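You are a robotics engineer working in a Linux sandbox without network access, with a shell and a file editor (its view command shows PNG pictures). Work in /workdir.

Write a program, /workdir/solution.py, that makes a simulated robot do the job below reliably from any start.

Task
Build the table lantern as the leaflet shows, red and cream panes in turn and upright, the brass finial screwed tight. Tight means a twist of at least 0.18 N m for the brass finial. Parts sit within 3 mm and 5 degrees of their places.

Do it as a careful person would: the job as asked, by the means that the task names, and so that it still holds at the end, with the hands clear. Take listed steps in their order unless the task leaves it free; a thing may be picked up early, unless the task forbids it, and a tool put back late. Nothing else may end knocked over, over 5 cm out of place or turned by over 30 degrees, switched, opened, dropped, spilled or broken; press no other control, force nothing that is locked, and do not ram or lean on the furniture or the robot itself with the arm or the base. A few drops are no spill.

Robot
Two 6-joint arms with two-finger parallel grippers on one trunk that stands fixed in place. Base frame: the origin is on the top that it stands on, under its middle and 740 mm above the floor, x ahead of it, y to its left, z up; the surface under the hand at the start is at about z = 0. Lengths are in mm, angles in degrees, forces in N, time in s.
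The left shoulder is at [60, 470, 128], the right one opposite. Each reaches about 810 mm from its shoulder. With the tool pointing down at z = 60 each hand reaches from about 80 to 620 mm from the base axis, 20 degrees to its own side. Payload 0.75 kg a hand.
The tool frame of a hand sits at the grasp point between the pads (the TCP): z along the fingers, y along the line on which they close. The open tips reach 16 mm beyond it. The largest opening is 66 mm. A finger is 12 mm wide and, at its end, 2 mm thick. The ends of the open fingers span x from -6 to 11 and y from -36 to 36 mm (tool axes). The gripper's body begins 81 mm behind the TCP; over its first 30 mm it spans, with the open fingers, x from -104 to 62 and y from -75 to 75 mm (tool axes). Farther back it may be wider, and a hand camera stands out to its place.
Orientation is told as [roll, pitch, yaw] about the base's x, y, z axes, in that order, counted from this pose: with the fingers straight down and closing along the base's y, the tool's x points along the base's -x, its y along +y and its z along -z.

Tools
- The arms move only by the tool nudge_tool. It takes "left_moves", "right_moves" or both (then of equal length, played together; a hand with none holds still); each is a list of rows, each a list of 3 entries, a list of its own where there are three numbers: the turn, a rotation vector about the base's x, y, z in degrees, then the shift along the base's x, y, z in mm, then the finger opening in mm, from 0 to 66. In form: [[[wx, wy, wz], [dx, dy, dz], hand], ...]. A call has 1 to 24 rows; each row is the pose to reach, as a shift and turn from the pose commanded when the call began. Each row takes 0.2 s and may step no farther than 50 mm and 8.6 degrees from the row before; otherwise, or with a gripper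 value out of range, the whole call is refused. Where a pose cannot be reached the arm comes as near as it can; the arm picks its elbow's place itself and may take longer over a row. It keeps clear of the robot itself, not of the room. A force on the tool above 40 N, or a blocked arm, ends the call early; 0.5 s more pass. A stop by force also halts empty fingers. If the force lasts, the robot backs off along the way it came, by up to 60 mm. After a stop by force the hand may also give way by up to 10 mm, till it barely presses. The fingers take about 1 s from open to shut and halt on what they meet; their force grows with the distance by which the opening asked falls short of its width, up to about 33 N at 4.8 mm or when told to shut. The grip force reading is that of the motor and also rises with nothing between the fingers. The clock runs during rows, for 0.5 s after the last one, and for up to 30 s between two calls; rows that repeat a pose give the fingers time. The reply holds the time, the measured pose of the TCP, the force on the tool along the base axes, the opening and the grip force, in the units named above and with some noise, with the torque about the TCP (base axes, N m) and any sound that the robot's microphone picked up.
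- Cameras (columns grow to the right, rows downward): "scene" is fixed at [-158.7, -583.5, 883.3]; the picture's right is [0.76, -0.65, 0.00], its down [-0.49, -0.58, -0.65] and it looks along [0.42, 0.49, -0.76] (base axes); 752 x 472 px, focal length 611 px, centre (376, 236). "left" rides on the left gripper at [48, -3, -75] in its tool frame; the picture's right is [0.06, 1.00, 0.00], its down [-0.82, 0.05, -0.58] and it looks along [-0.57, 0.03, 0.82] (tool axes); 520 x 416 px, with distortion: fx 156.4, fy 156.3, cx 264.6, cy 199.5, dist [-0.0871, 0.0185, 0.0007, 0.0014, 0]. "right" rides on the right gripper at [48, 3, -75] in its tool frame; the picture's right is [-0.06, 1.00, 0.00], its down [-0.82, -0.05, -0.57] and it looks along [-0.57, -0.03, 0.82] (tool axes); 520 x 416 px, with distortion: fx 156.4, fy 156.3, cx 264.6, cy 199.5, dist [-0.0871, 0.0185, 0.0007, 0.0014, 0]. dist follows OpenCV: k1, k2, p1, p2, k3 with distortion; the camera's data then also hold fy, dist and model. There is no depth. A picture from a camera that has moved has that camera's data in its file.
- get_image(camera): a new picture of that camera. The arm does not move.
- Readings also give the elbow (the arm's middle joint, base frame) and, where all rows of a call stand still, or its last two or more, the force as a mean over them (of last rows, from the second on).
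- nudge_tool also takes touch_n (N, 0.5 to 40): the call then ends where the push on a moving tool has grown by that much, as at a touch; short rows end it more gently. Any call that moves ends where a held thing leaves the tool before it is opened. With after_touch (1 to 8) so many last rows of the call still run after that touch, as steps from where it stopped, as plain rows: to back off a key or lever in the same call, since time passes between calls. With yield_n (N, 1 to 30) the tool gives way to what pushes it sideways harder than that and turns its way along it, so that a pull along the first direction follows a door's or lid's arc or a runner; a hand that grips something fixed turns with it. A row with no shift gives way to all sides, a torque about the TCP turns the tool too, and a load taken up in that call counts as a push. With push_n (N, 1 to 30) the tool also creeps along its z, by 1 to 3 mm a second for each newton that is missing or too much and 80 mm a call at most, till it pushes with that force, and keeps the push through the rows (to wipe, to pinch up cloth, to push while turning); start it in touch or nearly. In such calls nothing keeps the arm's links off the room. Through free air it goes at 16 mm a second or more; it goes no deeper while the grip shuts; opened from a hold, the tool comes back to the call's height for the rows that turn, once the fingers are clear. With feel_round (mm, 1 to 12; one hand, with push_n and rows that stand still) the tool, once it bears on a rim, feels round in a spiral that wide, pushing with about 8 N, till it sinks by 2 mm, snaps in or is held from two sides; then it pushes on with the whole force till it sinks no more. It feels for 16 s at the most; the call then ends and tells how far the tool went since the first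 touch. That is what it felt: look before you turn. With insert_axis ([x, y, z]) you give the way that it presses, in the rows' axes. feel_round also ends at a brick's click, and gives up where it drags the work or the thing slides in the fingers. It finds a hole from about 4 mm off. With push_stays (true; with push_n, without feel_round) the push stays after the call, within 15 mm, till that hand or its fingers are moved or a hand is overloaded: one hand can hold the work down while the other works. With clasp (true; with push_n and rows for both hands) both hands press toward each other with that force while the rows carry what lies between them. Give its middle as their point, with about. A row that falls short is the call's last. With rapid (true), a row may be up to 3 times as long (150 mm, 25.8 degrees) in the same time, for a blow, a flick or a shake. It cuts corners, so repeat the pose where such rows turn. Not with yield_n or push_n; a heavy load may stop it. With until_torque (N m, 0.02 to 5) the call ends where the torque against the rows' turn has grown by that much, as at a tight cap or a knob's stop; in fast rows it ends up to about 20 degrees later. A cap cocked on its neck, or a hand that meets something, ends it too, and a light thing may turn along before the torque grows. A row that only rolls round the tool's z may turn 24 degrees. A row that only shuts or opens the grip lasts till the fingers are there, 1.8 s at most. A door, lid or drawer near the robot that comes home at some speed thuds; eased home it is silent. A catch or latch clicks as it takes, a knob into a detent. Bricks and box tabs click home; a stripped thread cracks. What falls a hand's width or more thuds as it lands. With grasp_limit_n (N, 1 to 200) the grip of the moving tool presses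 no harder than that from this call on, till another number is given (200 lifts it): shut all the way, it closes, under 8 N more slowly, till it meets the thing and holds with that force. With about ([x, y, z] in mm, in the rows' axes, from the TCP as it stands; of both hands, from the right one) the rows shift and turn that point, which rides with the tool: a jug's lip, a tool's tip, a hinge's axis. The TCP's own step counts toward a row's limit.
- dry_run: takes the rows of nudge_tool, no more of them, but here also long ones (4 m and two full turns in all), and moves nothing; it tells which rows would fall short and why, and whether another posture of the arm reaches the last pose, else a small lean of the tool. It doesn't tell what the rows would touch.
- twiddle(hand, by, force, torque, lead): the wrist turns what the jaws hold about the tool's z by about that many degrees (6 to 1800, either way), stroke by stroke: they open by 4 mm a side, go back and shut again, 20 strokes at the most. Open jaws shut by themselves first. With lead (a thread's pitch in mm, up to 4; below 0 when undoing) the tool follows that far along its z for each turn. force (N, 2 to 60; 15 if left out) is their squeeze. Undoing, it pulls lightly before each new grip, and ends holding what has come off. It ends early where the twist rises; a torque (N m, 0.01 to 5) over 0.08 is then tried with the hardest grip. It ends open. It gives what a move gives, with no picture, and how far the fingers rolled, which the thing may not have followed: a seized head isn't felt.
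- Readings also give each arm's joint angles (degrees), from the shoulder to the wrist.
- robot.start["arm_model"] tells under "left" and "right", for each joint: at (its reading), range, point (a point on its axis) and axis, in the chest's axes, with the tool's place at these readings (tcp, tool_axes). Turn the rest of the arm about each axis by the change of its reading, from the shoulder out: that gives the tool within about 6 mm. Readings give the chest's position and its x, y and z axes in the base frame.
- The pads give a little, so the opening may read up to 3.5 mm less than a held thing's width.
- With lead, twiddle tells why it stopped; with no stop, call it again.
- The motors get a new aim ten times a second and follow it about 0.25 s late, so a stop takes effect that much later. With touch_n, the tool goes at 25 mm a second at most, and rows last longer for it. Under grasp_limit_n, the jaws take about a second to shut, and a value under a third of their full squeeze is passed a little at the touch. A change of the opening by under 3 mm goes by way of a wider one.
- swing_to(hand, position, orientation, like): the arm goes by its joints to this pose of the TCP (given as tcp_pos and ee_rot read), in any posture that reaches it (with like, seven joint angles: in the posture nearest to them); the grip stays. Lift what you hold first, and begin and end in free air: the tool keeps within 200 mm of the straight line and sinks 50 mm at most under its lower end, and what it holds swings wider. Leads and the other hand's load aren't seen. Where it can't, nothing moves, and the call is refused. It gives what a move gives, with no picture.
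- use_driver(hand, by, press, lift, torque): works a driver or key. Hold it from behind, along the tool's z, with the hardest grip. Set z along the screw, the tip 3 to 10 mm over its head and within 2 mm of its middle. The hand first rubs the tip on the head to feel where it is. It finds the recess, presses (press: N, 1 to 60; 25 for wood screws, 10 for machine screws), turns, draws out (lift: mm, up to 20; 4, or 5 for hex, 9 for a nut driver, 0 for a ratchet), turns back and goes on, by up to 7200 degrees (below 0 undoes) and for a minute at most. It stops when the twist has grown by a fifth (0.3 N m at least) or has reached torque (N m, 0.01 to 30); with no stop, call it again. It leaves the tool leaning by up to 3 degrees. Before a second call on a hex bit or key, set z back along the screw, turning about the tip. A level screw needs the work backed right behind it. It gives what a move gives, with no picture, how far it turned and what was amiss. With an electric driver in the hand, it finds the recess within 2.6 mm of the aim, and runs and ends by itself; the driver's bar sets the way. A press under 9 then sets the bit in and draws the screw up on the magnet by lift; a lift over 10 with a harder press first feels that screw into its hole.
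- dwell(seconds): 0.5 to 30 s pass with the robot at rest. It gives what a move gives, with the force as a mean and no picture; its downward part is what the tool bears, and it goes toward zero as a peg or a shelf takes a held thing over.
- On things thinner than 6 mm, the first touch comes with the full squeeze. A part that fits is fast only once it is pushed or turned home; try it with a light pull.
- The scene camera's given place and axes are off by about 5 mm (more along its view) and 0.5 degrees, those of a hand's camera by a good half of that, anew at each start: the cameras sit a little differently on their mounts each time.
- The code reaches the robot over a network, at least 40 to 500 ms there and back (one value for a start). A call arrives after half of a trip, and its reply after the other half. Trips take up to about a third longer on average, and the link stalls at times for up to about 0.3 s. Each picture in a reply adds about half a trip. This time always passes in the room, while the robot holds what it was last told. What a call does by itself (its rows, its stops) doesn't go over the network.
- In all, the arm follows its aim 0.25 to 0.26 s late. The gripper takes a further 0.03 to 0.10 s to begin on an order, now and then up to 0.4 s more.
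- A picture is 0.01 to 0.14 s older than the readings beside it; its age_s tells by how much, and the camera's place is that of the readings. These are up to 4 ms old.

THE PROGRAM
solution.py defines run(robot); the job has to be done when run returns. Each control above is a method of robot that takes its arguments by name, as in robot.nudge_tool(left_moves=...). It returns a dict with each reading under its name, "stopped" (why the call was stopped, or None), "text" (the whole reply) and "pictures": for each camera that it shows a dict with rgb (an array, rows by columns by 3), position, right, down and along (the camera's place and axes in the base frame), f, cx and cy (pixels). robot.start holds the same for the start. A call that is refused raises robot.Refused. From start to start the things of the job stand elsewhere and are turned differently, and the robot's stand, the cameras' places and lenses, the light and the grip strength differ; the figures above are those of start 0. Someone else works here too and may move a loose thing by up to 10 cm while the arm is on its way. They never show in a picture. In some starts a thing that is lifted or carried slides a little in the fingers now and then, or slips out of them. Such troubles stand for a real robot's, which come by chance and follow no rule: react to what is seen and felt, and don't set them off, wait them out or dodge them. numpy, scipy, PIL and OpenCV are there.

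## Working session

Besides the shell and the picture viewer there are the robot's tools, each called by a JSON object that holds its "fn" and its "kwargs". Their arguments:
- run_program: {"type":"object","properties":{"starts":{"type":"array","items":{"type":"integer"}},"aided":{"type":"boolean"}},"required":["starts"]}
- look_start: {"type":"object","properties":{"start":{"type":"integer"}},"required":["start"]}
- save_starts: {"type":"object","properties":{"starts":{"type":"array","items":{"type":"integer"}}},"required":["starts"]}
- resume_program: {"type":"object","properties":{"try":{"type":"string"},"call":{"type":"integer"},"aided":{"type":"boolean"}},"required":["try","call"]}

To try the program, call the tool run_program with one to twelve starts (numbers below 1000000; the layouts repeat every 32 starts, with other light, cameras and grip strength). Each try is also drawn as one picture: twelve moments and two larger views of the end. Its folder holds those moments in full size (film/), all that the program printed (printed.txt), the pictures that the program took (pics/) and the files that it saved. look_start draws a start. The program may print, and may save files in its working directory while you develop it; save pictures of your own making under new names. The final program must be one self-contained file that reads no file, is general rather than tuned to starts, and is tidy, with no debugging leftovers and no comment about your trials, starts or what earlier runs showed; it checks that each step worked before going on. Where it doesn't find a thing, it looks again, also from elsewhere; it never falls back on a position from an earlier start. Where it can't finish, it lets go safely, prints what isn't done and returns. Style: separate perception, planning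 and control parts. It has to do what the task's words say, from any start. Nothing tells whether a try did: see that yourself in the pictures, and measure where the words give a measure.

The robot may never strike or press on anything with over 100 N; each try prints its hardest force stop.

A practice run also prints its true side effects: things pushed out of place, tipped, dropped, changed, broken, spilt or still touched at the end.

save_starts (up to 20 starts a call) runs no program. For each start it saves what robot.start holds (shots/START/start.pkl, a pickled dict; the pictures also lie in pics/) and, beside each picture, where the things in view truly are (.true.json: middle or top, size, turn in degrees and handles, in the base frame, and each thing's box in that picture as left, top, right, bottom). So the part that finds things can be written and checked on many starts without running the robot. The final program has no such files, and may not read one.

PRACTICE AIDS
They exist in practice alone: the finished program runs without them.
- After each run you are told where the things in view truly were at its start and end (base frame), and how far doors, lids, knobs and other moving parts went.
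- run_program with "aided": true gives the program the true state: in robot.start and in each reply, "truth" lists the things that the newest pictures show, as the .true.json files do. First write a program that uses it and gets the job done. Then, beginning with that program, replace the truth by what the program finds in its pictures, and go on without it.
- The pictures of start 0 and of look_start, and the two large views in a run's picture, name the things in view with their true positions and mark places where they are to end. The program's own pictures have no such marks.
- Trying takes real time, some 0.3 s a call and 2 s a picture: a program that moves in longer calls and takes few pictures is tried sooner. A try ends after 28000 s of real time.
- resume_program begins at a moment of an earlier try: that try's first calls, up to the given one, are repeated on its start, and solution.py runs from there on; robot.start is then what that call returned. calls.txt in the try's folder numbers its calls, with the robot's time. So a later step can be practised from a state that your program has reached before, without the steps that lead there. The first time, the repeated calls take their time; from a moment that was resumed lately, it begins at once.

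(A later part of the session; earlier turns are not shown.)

View /workdir/v/a.png

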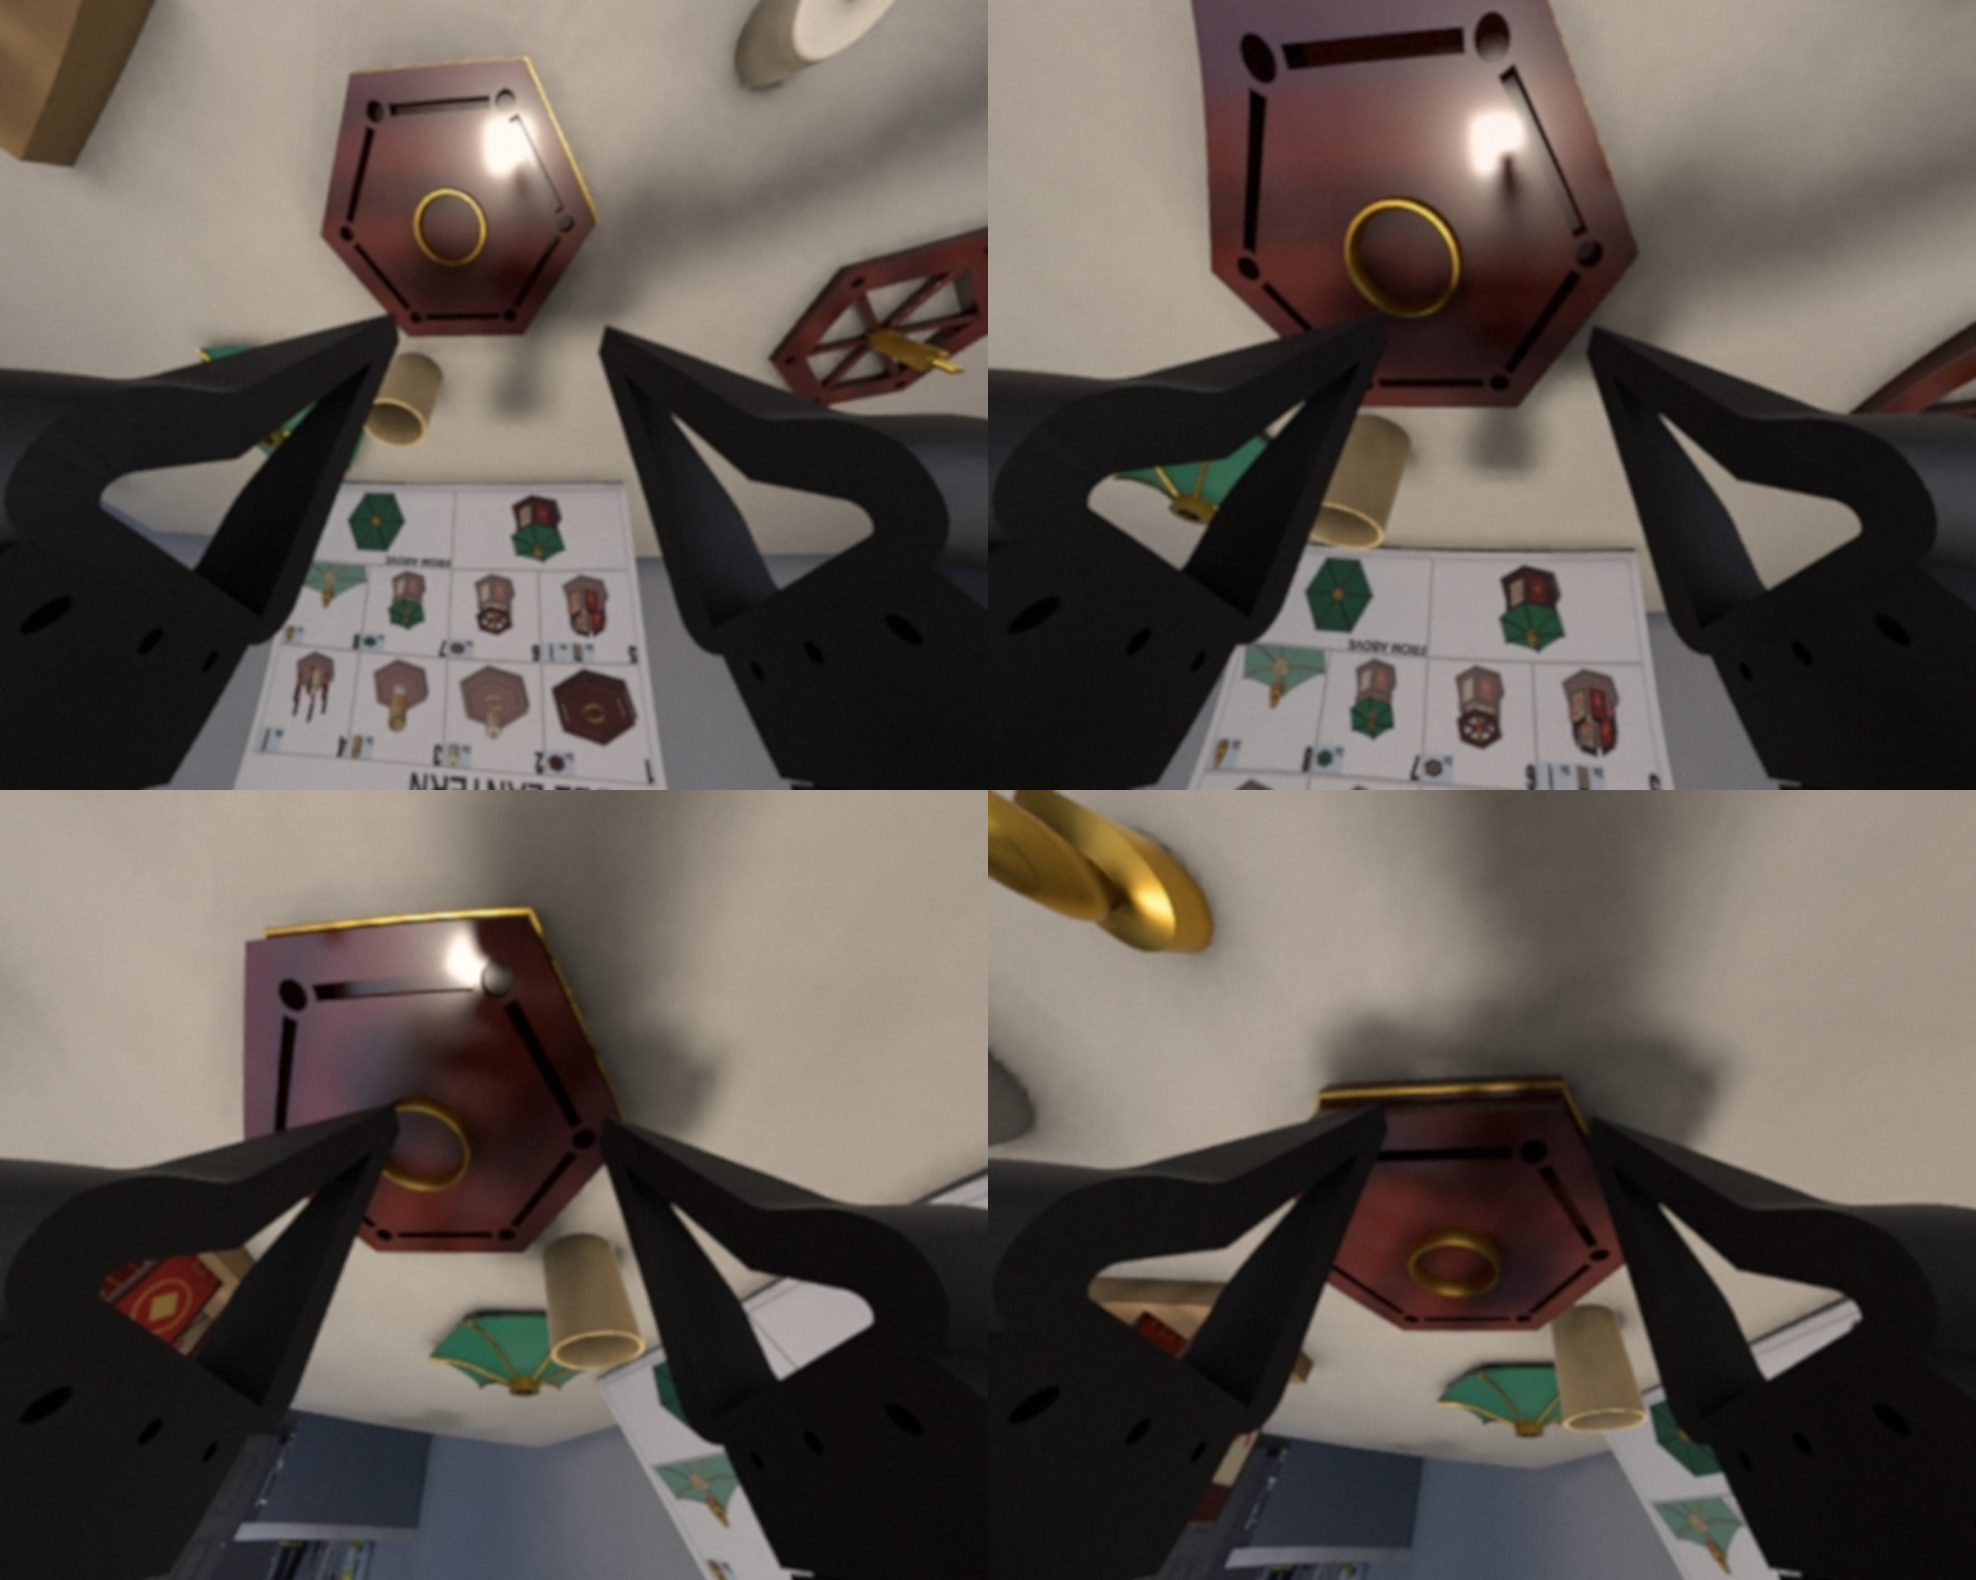

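View /workdir/v/b.png

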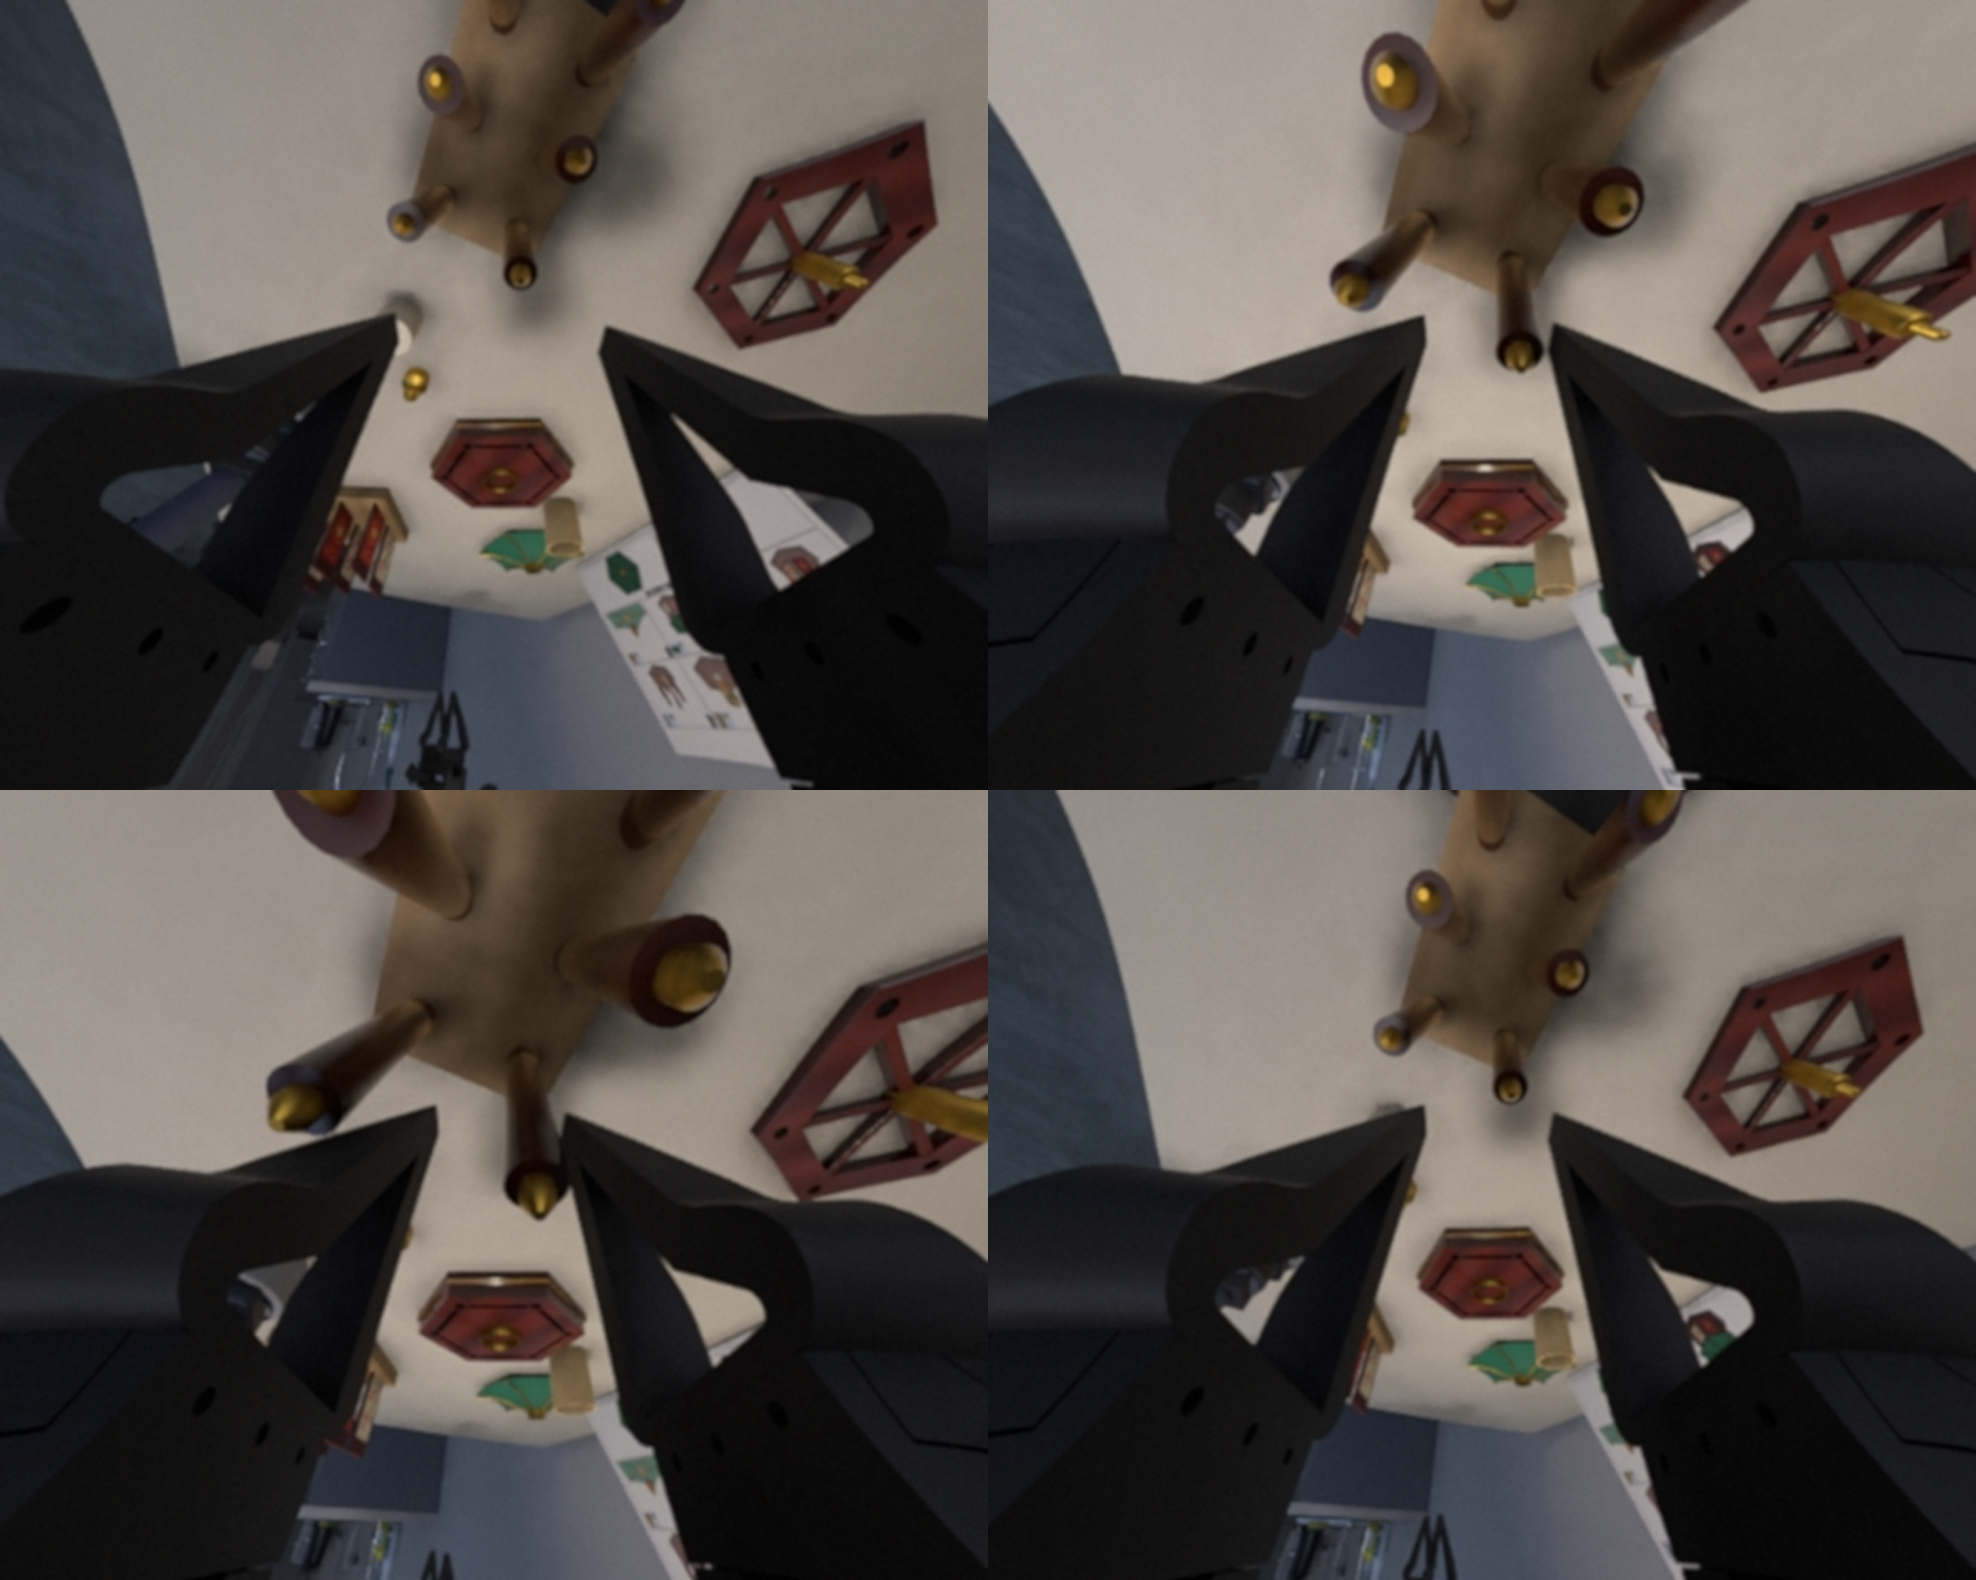

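View /workdir/v/c.png

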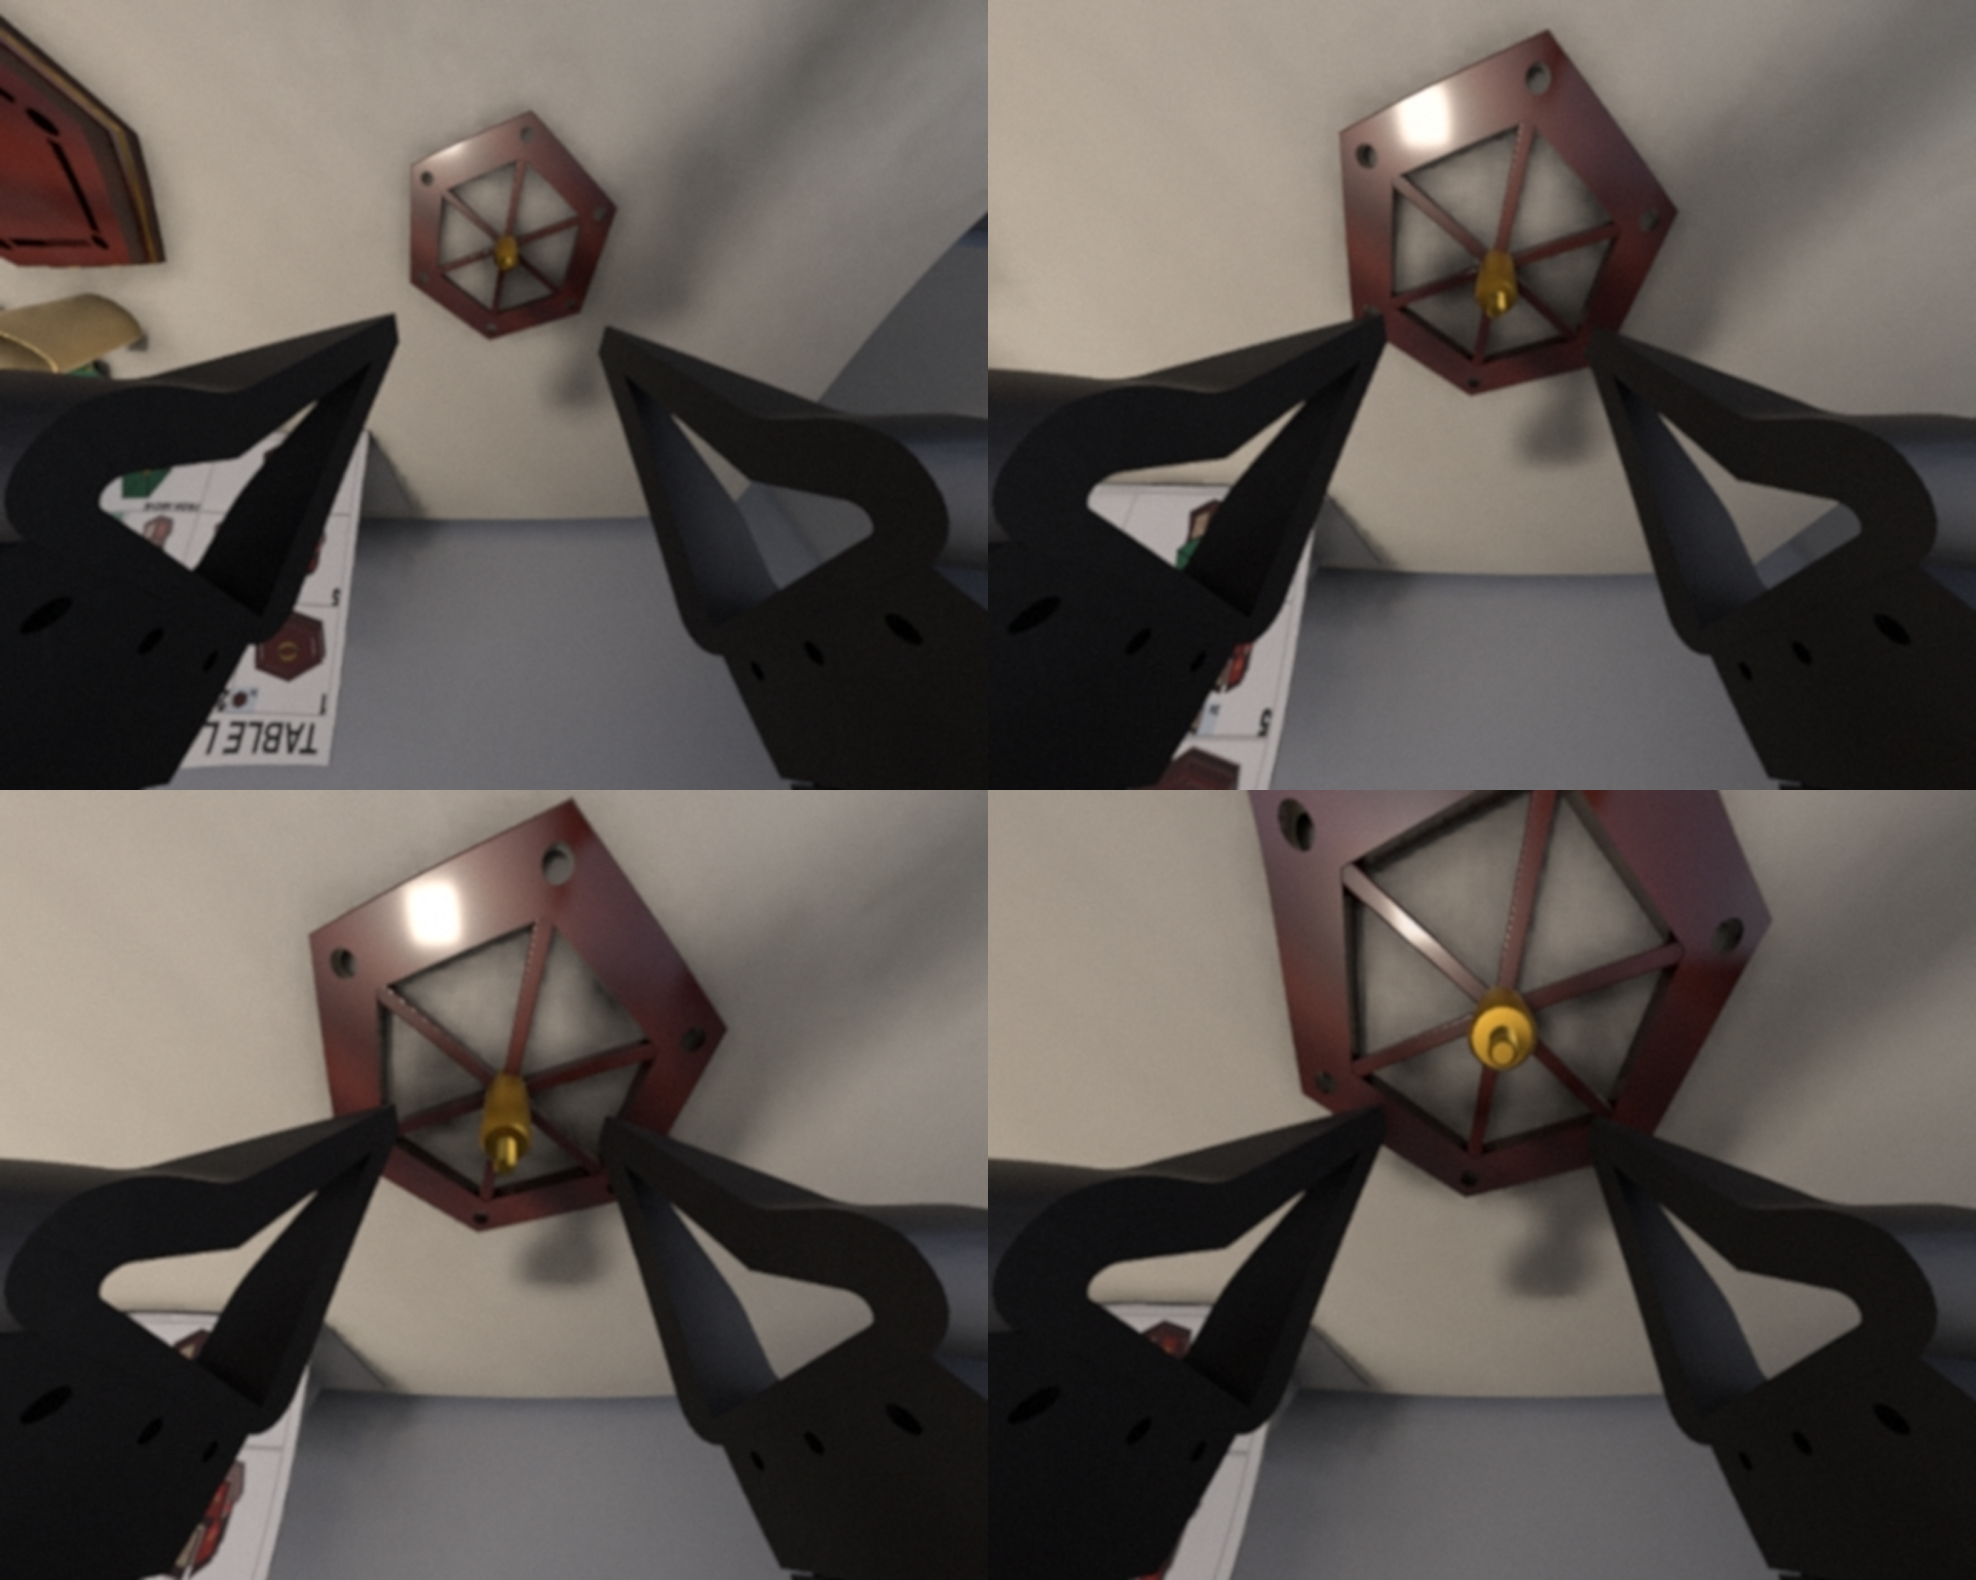

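View /workdir/v/d.png

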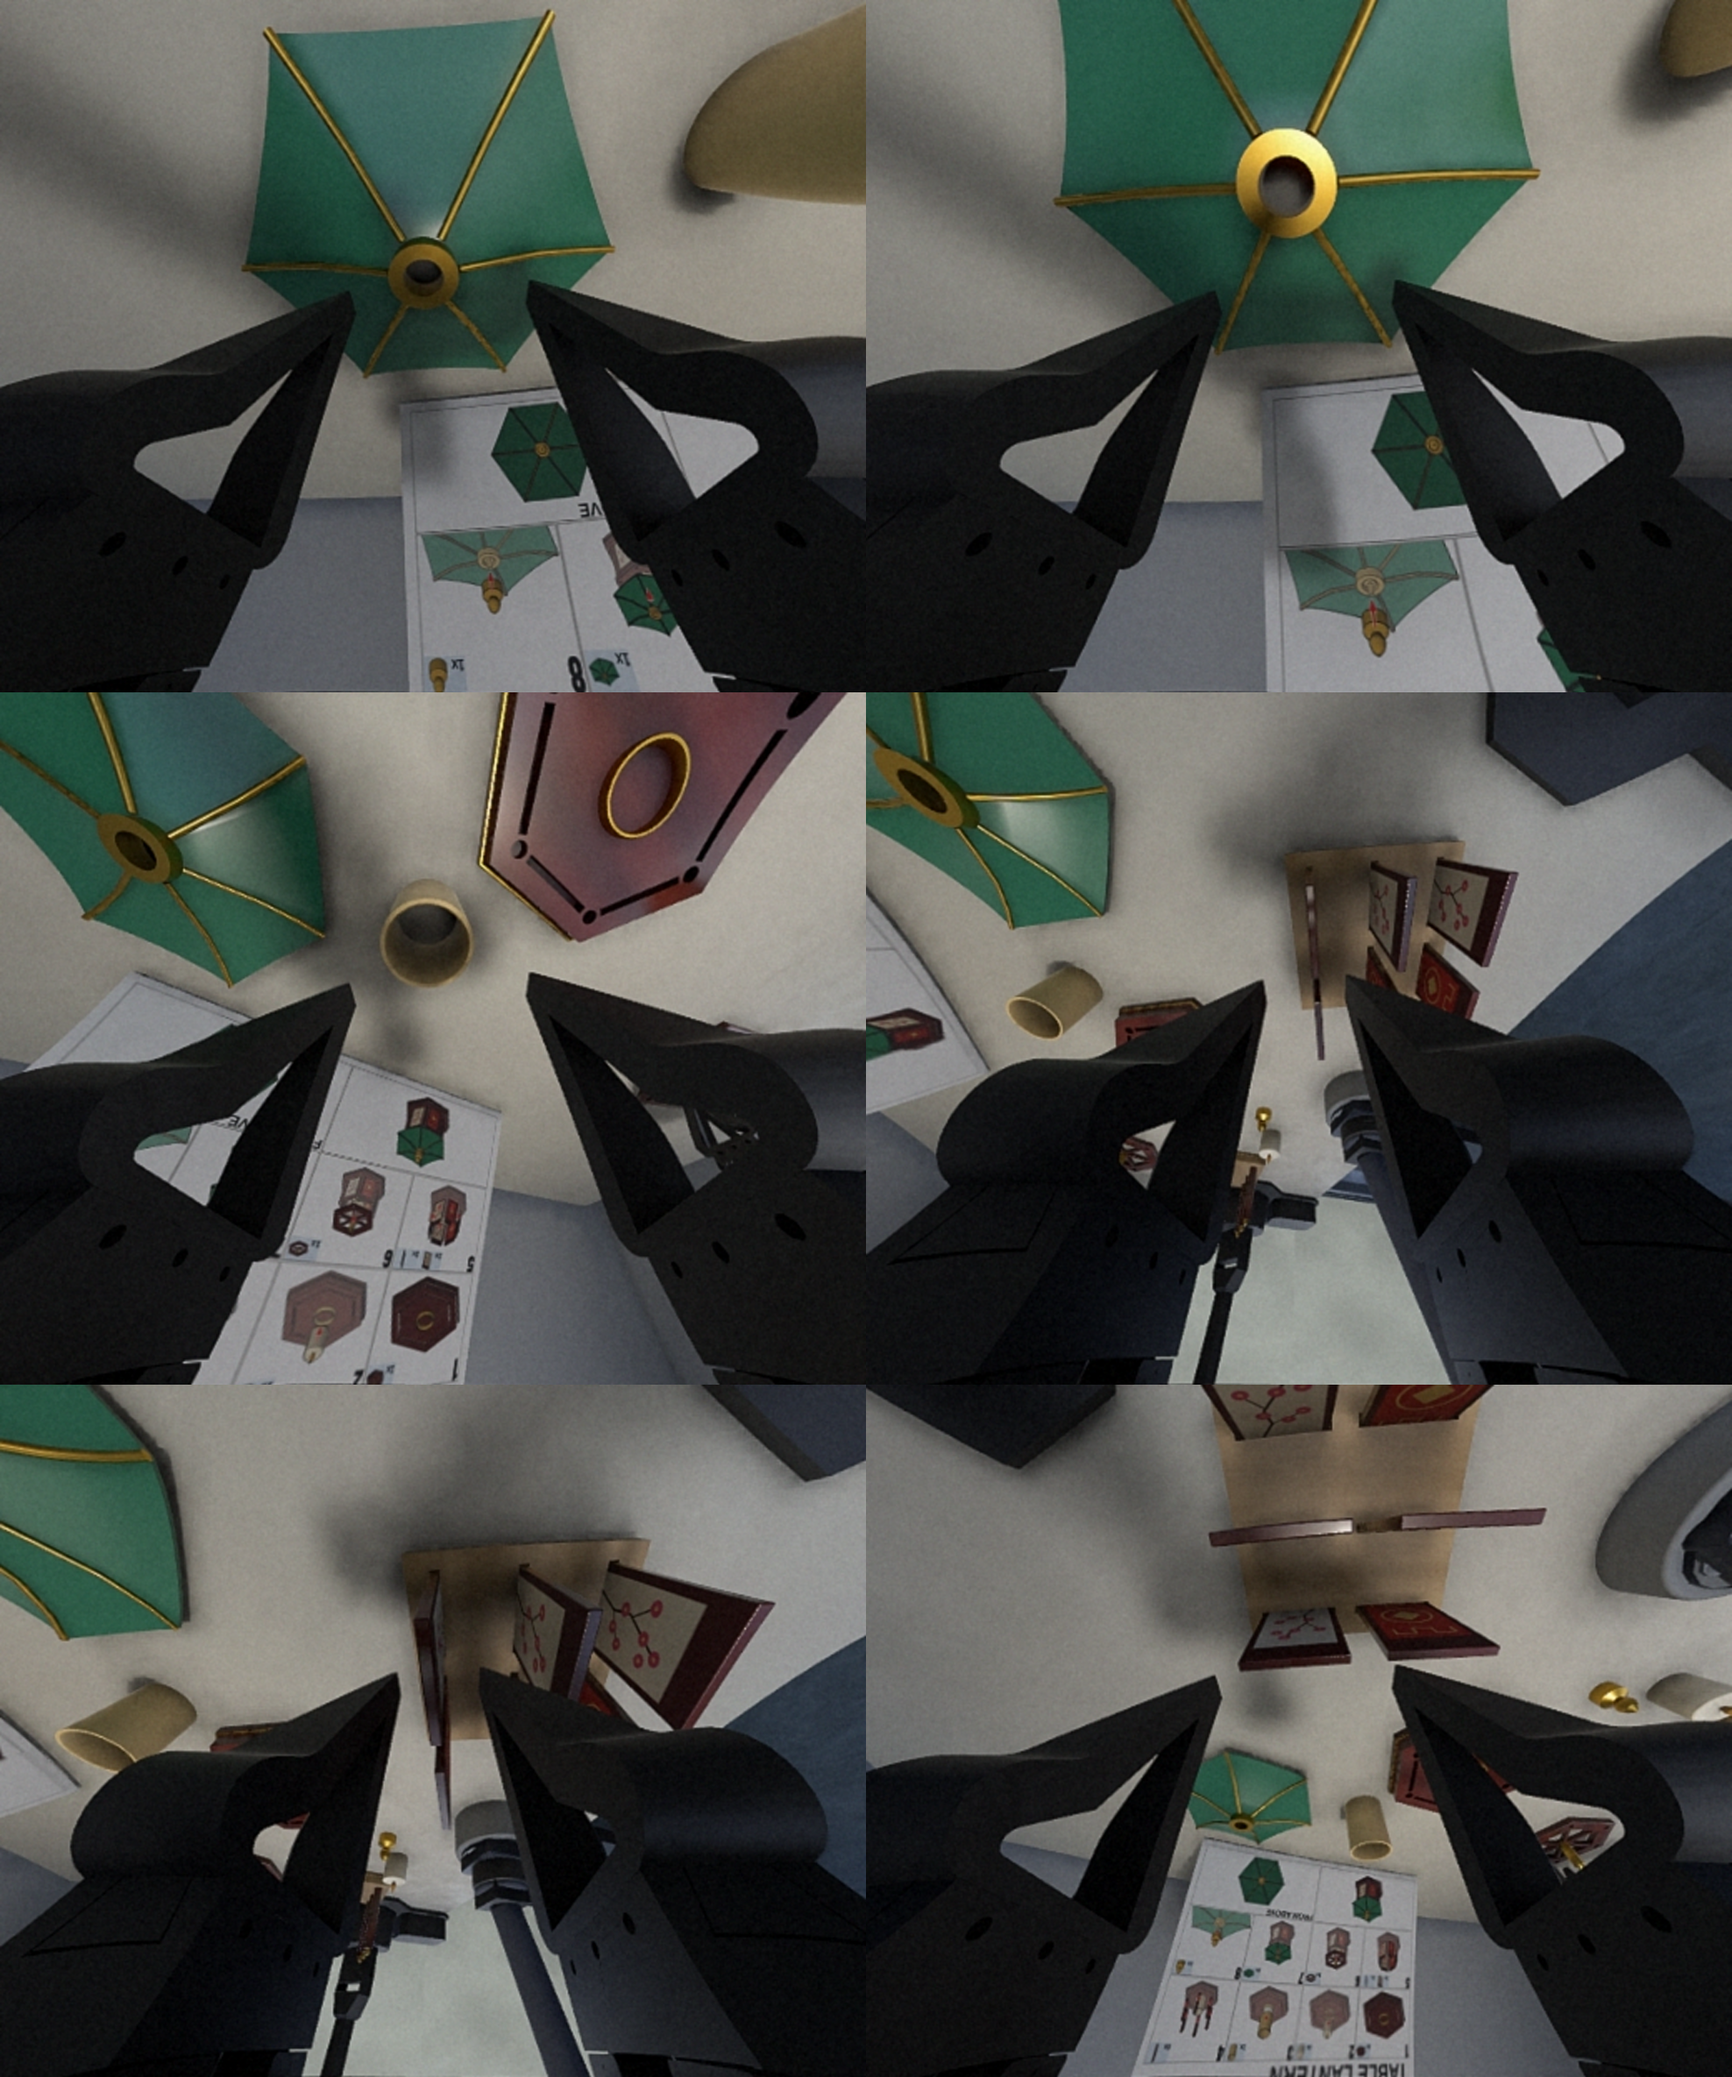

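```bash
cd /workdir; cat > dev/exbase.py <<'E'
import numpy as np, pickle, time, os
from scipy.spatial.transform import Rotation as Rot
R0=np.diag([-1.,1,-1])
def Rof(e): return Rot.from_euler('xyz',e,degrees=True).as_matrix()@R0
LOG=[]
class B:
    def __init__(s,robot):
        s.r=robot; s.last=robot.start; s.w={'left':66,'right':66}
        s.cp={h:np.array(robot.start[h+'_tcp_pos'])+[0,0,3.] for h in s.w}; s.cR={h:R0.copy() for h in s.w}
        LOG.append(('start',{},robot.start,s.snap()))
    def snap(s): return {h:(s.cp[h].copy(),s.cR[h].copy()) for h in s.w}
    def call(s,name,**k):
        t=time.time(); r=getattr(s.r,name)(**k); LOG.append((name,k,r,s.snap()))
        if 'left_tcp_pos' in r: s.last=r
        print('##',len(LOG)-1,name,round(time.time()-t,2),list(r.get('pictures',{})),r.get('time_s'),r['stopped'],time.strftime('%X'))
        return r
    def go(s,tg,extra=None,**k):
        D={};n=1
        for h,(p,e,w) in tg.items():
            if w is not None: s.w[h]=w
            d=np.array(p,float)-s.cp[h]
            rv=Rot.from_matrix(Rof(e)@s.cR[h].T).as_rotvec(degrees=True)
            n=int(max(np.ceil(np.linalg.norm(d)/35),np.ceil(np.linalg.norm(rv)/8.4),n))
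            D[h]=(rv,d); s.cp[h]=np.array(p,float); s.cR[h]=Rof(e)
        a={}
        for h,(rv,d) in D.items():
            a[h+'_moves']=[[(rv*i/n).tolist(),(d*i/n).tolist(),s.w[h]] for i in range(1,n+1)]
            if extra is not None: a[h+'_moves']+=[[(rv+x[:3]).tolist(),(d+x[3:]).tolist(),s.w[h]] for x in np.array(extra,float)]
        r=s.call('nudge_tool',**a,**k)
        for h in tg: print(h,np.round(tg[h][0],1),np.round(tg[h][1],1),'err',(r[h+'_tcp_pos']-s.cp[h]).round(1),r[h+'_ee_rot'],r[h+'_ft_force'],r[h+'_width'],r[h+'_grasp_force'])
        return r
    def save(s): pickle.dump(LOG,open('log.pkl','wb'))
E
cat dev/exbase.py > solution.py; cat >> solution.py <<'E'
def run(robot):
    b=B(robot); rng=np.random.default_rng(int(abs(robot.start['left_tcp_pos'][0]*10)))
    try:
        P={'left':np.array([300,150,200.]),'right':np.array([300,-150,200.])}
        def both(d,e=(0,0,0),w=None,extra=None): return b.go({h:(P[h]+d,e,w) for h in P},extra)
        both([0,0,0])
        for w in [66,45,25,8,0,66]:
            both([0,0,0],w=w); b.call('dwell',seconds=0.5)
            if w!=0:
              for h in P: b.call('get_image',camera=h)
        for ax in range(3):
            for v in [2,4,6,8,10,8,6,4,2,0,-2,-4,-6]:
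                d=np.zeros(3); d[ax]=v; both(d)
        b.call('dwell',seconds=3)
        for i in range(15):
            both(rng.normal(size=3)*12,rng.normal(size=3)*2)
            if i%3==0: b.call('dwell',seconds=1)
        for i in range(6):
            ex=[np.array([0,0,0,1,0.3,1])*a for a in [10,-8,6.5,-5,4,-3,2,-1,0]]
            both(rng.normal(size=3)*8,extra=ex)
    finally: b.save()
E
```

```text
(no output)
```

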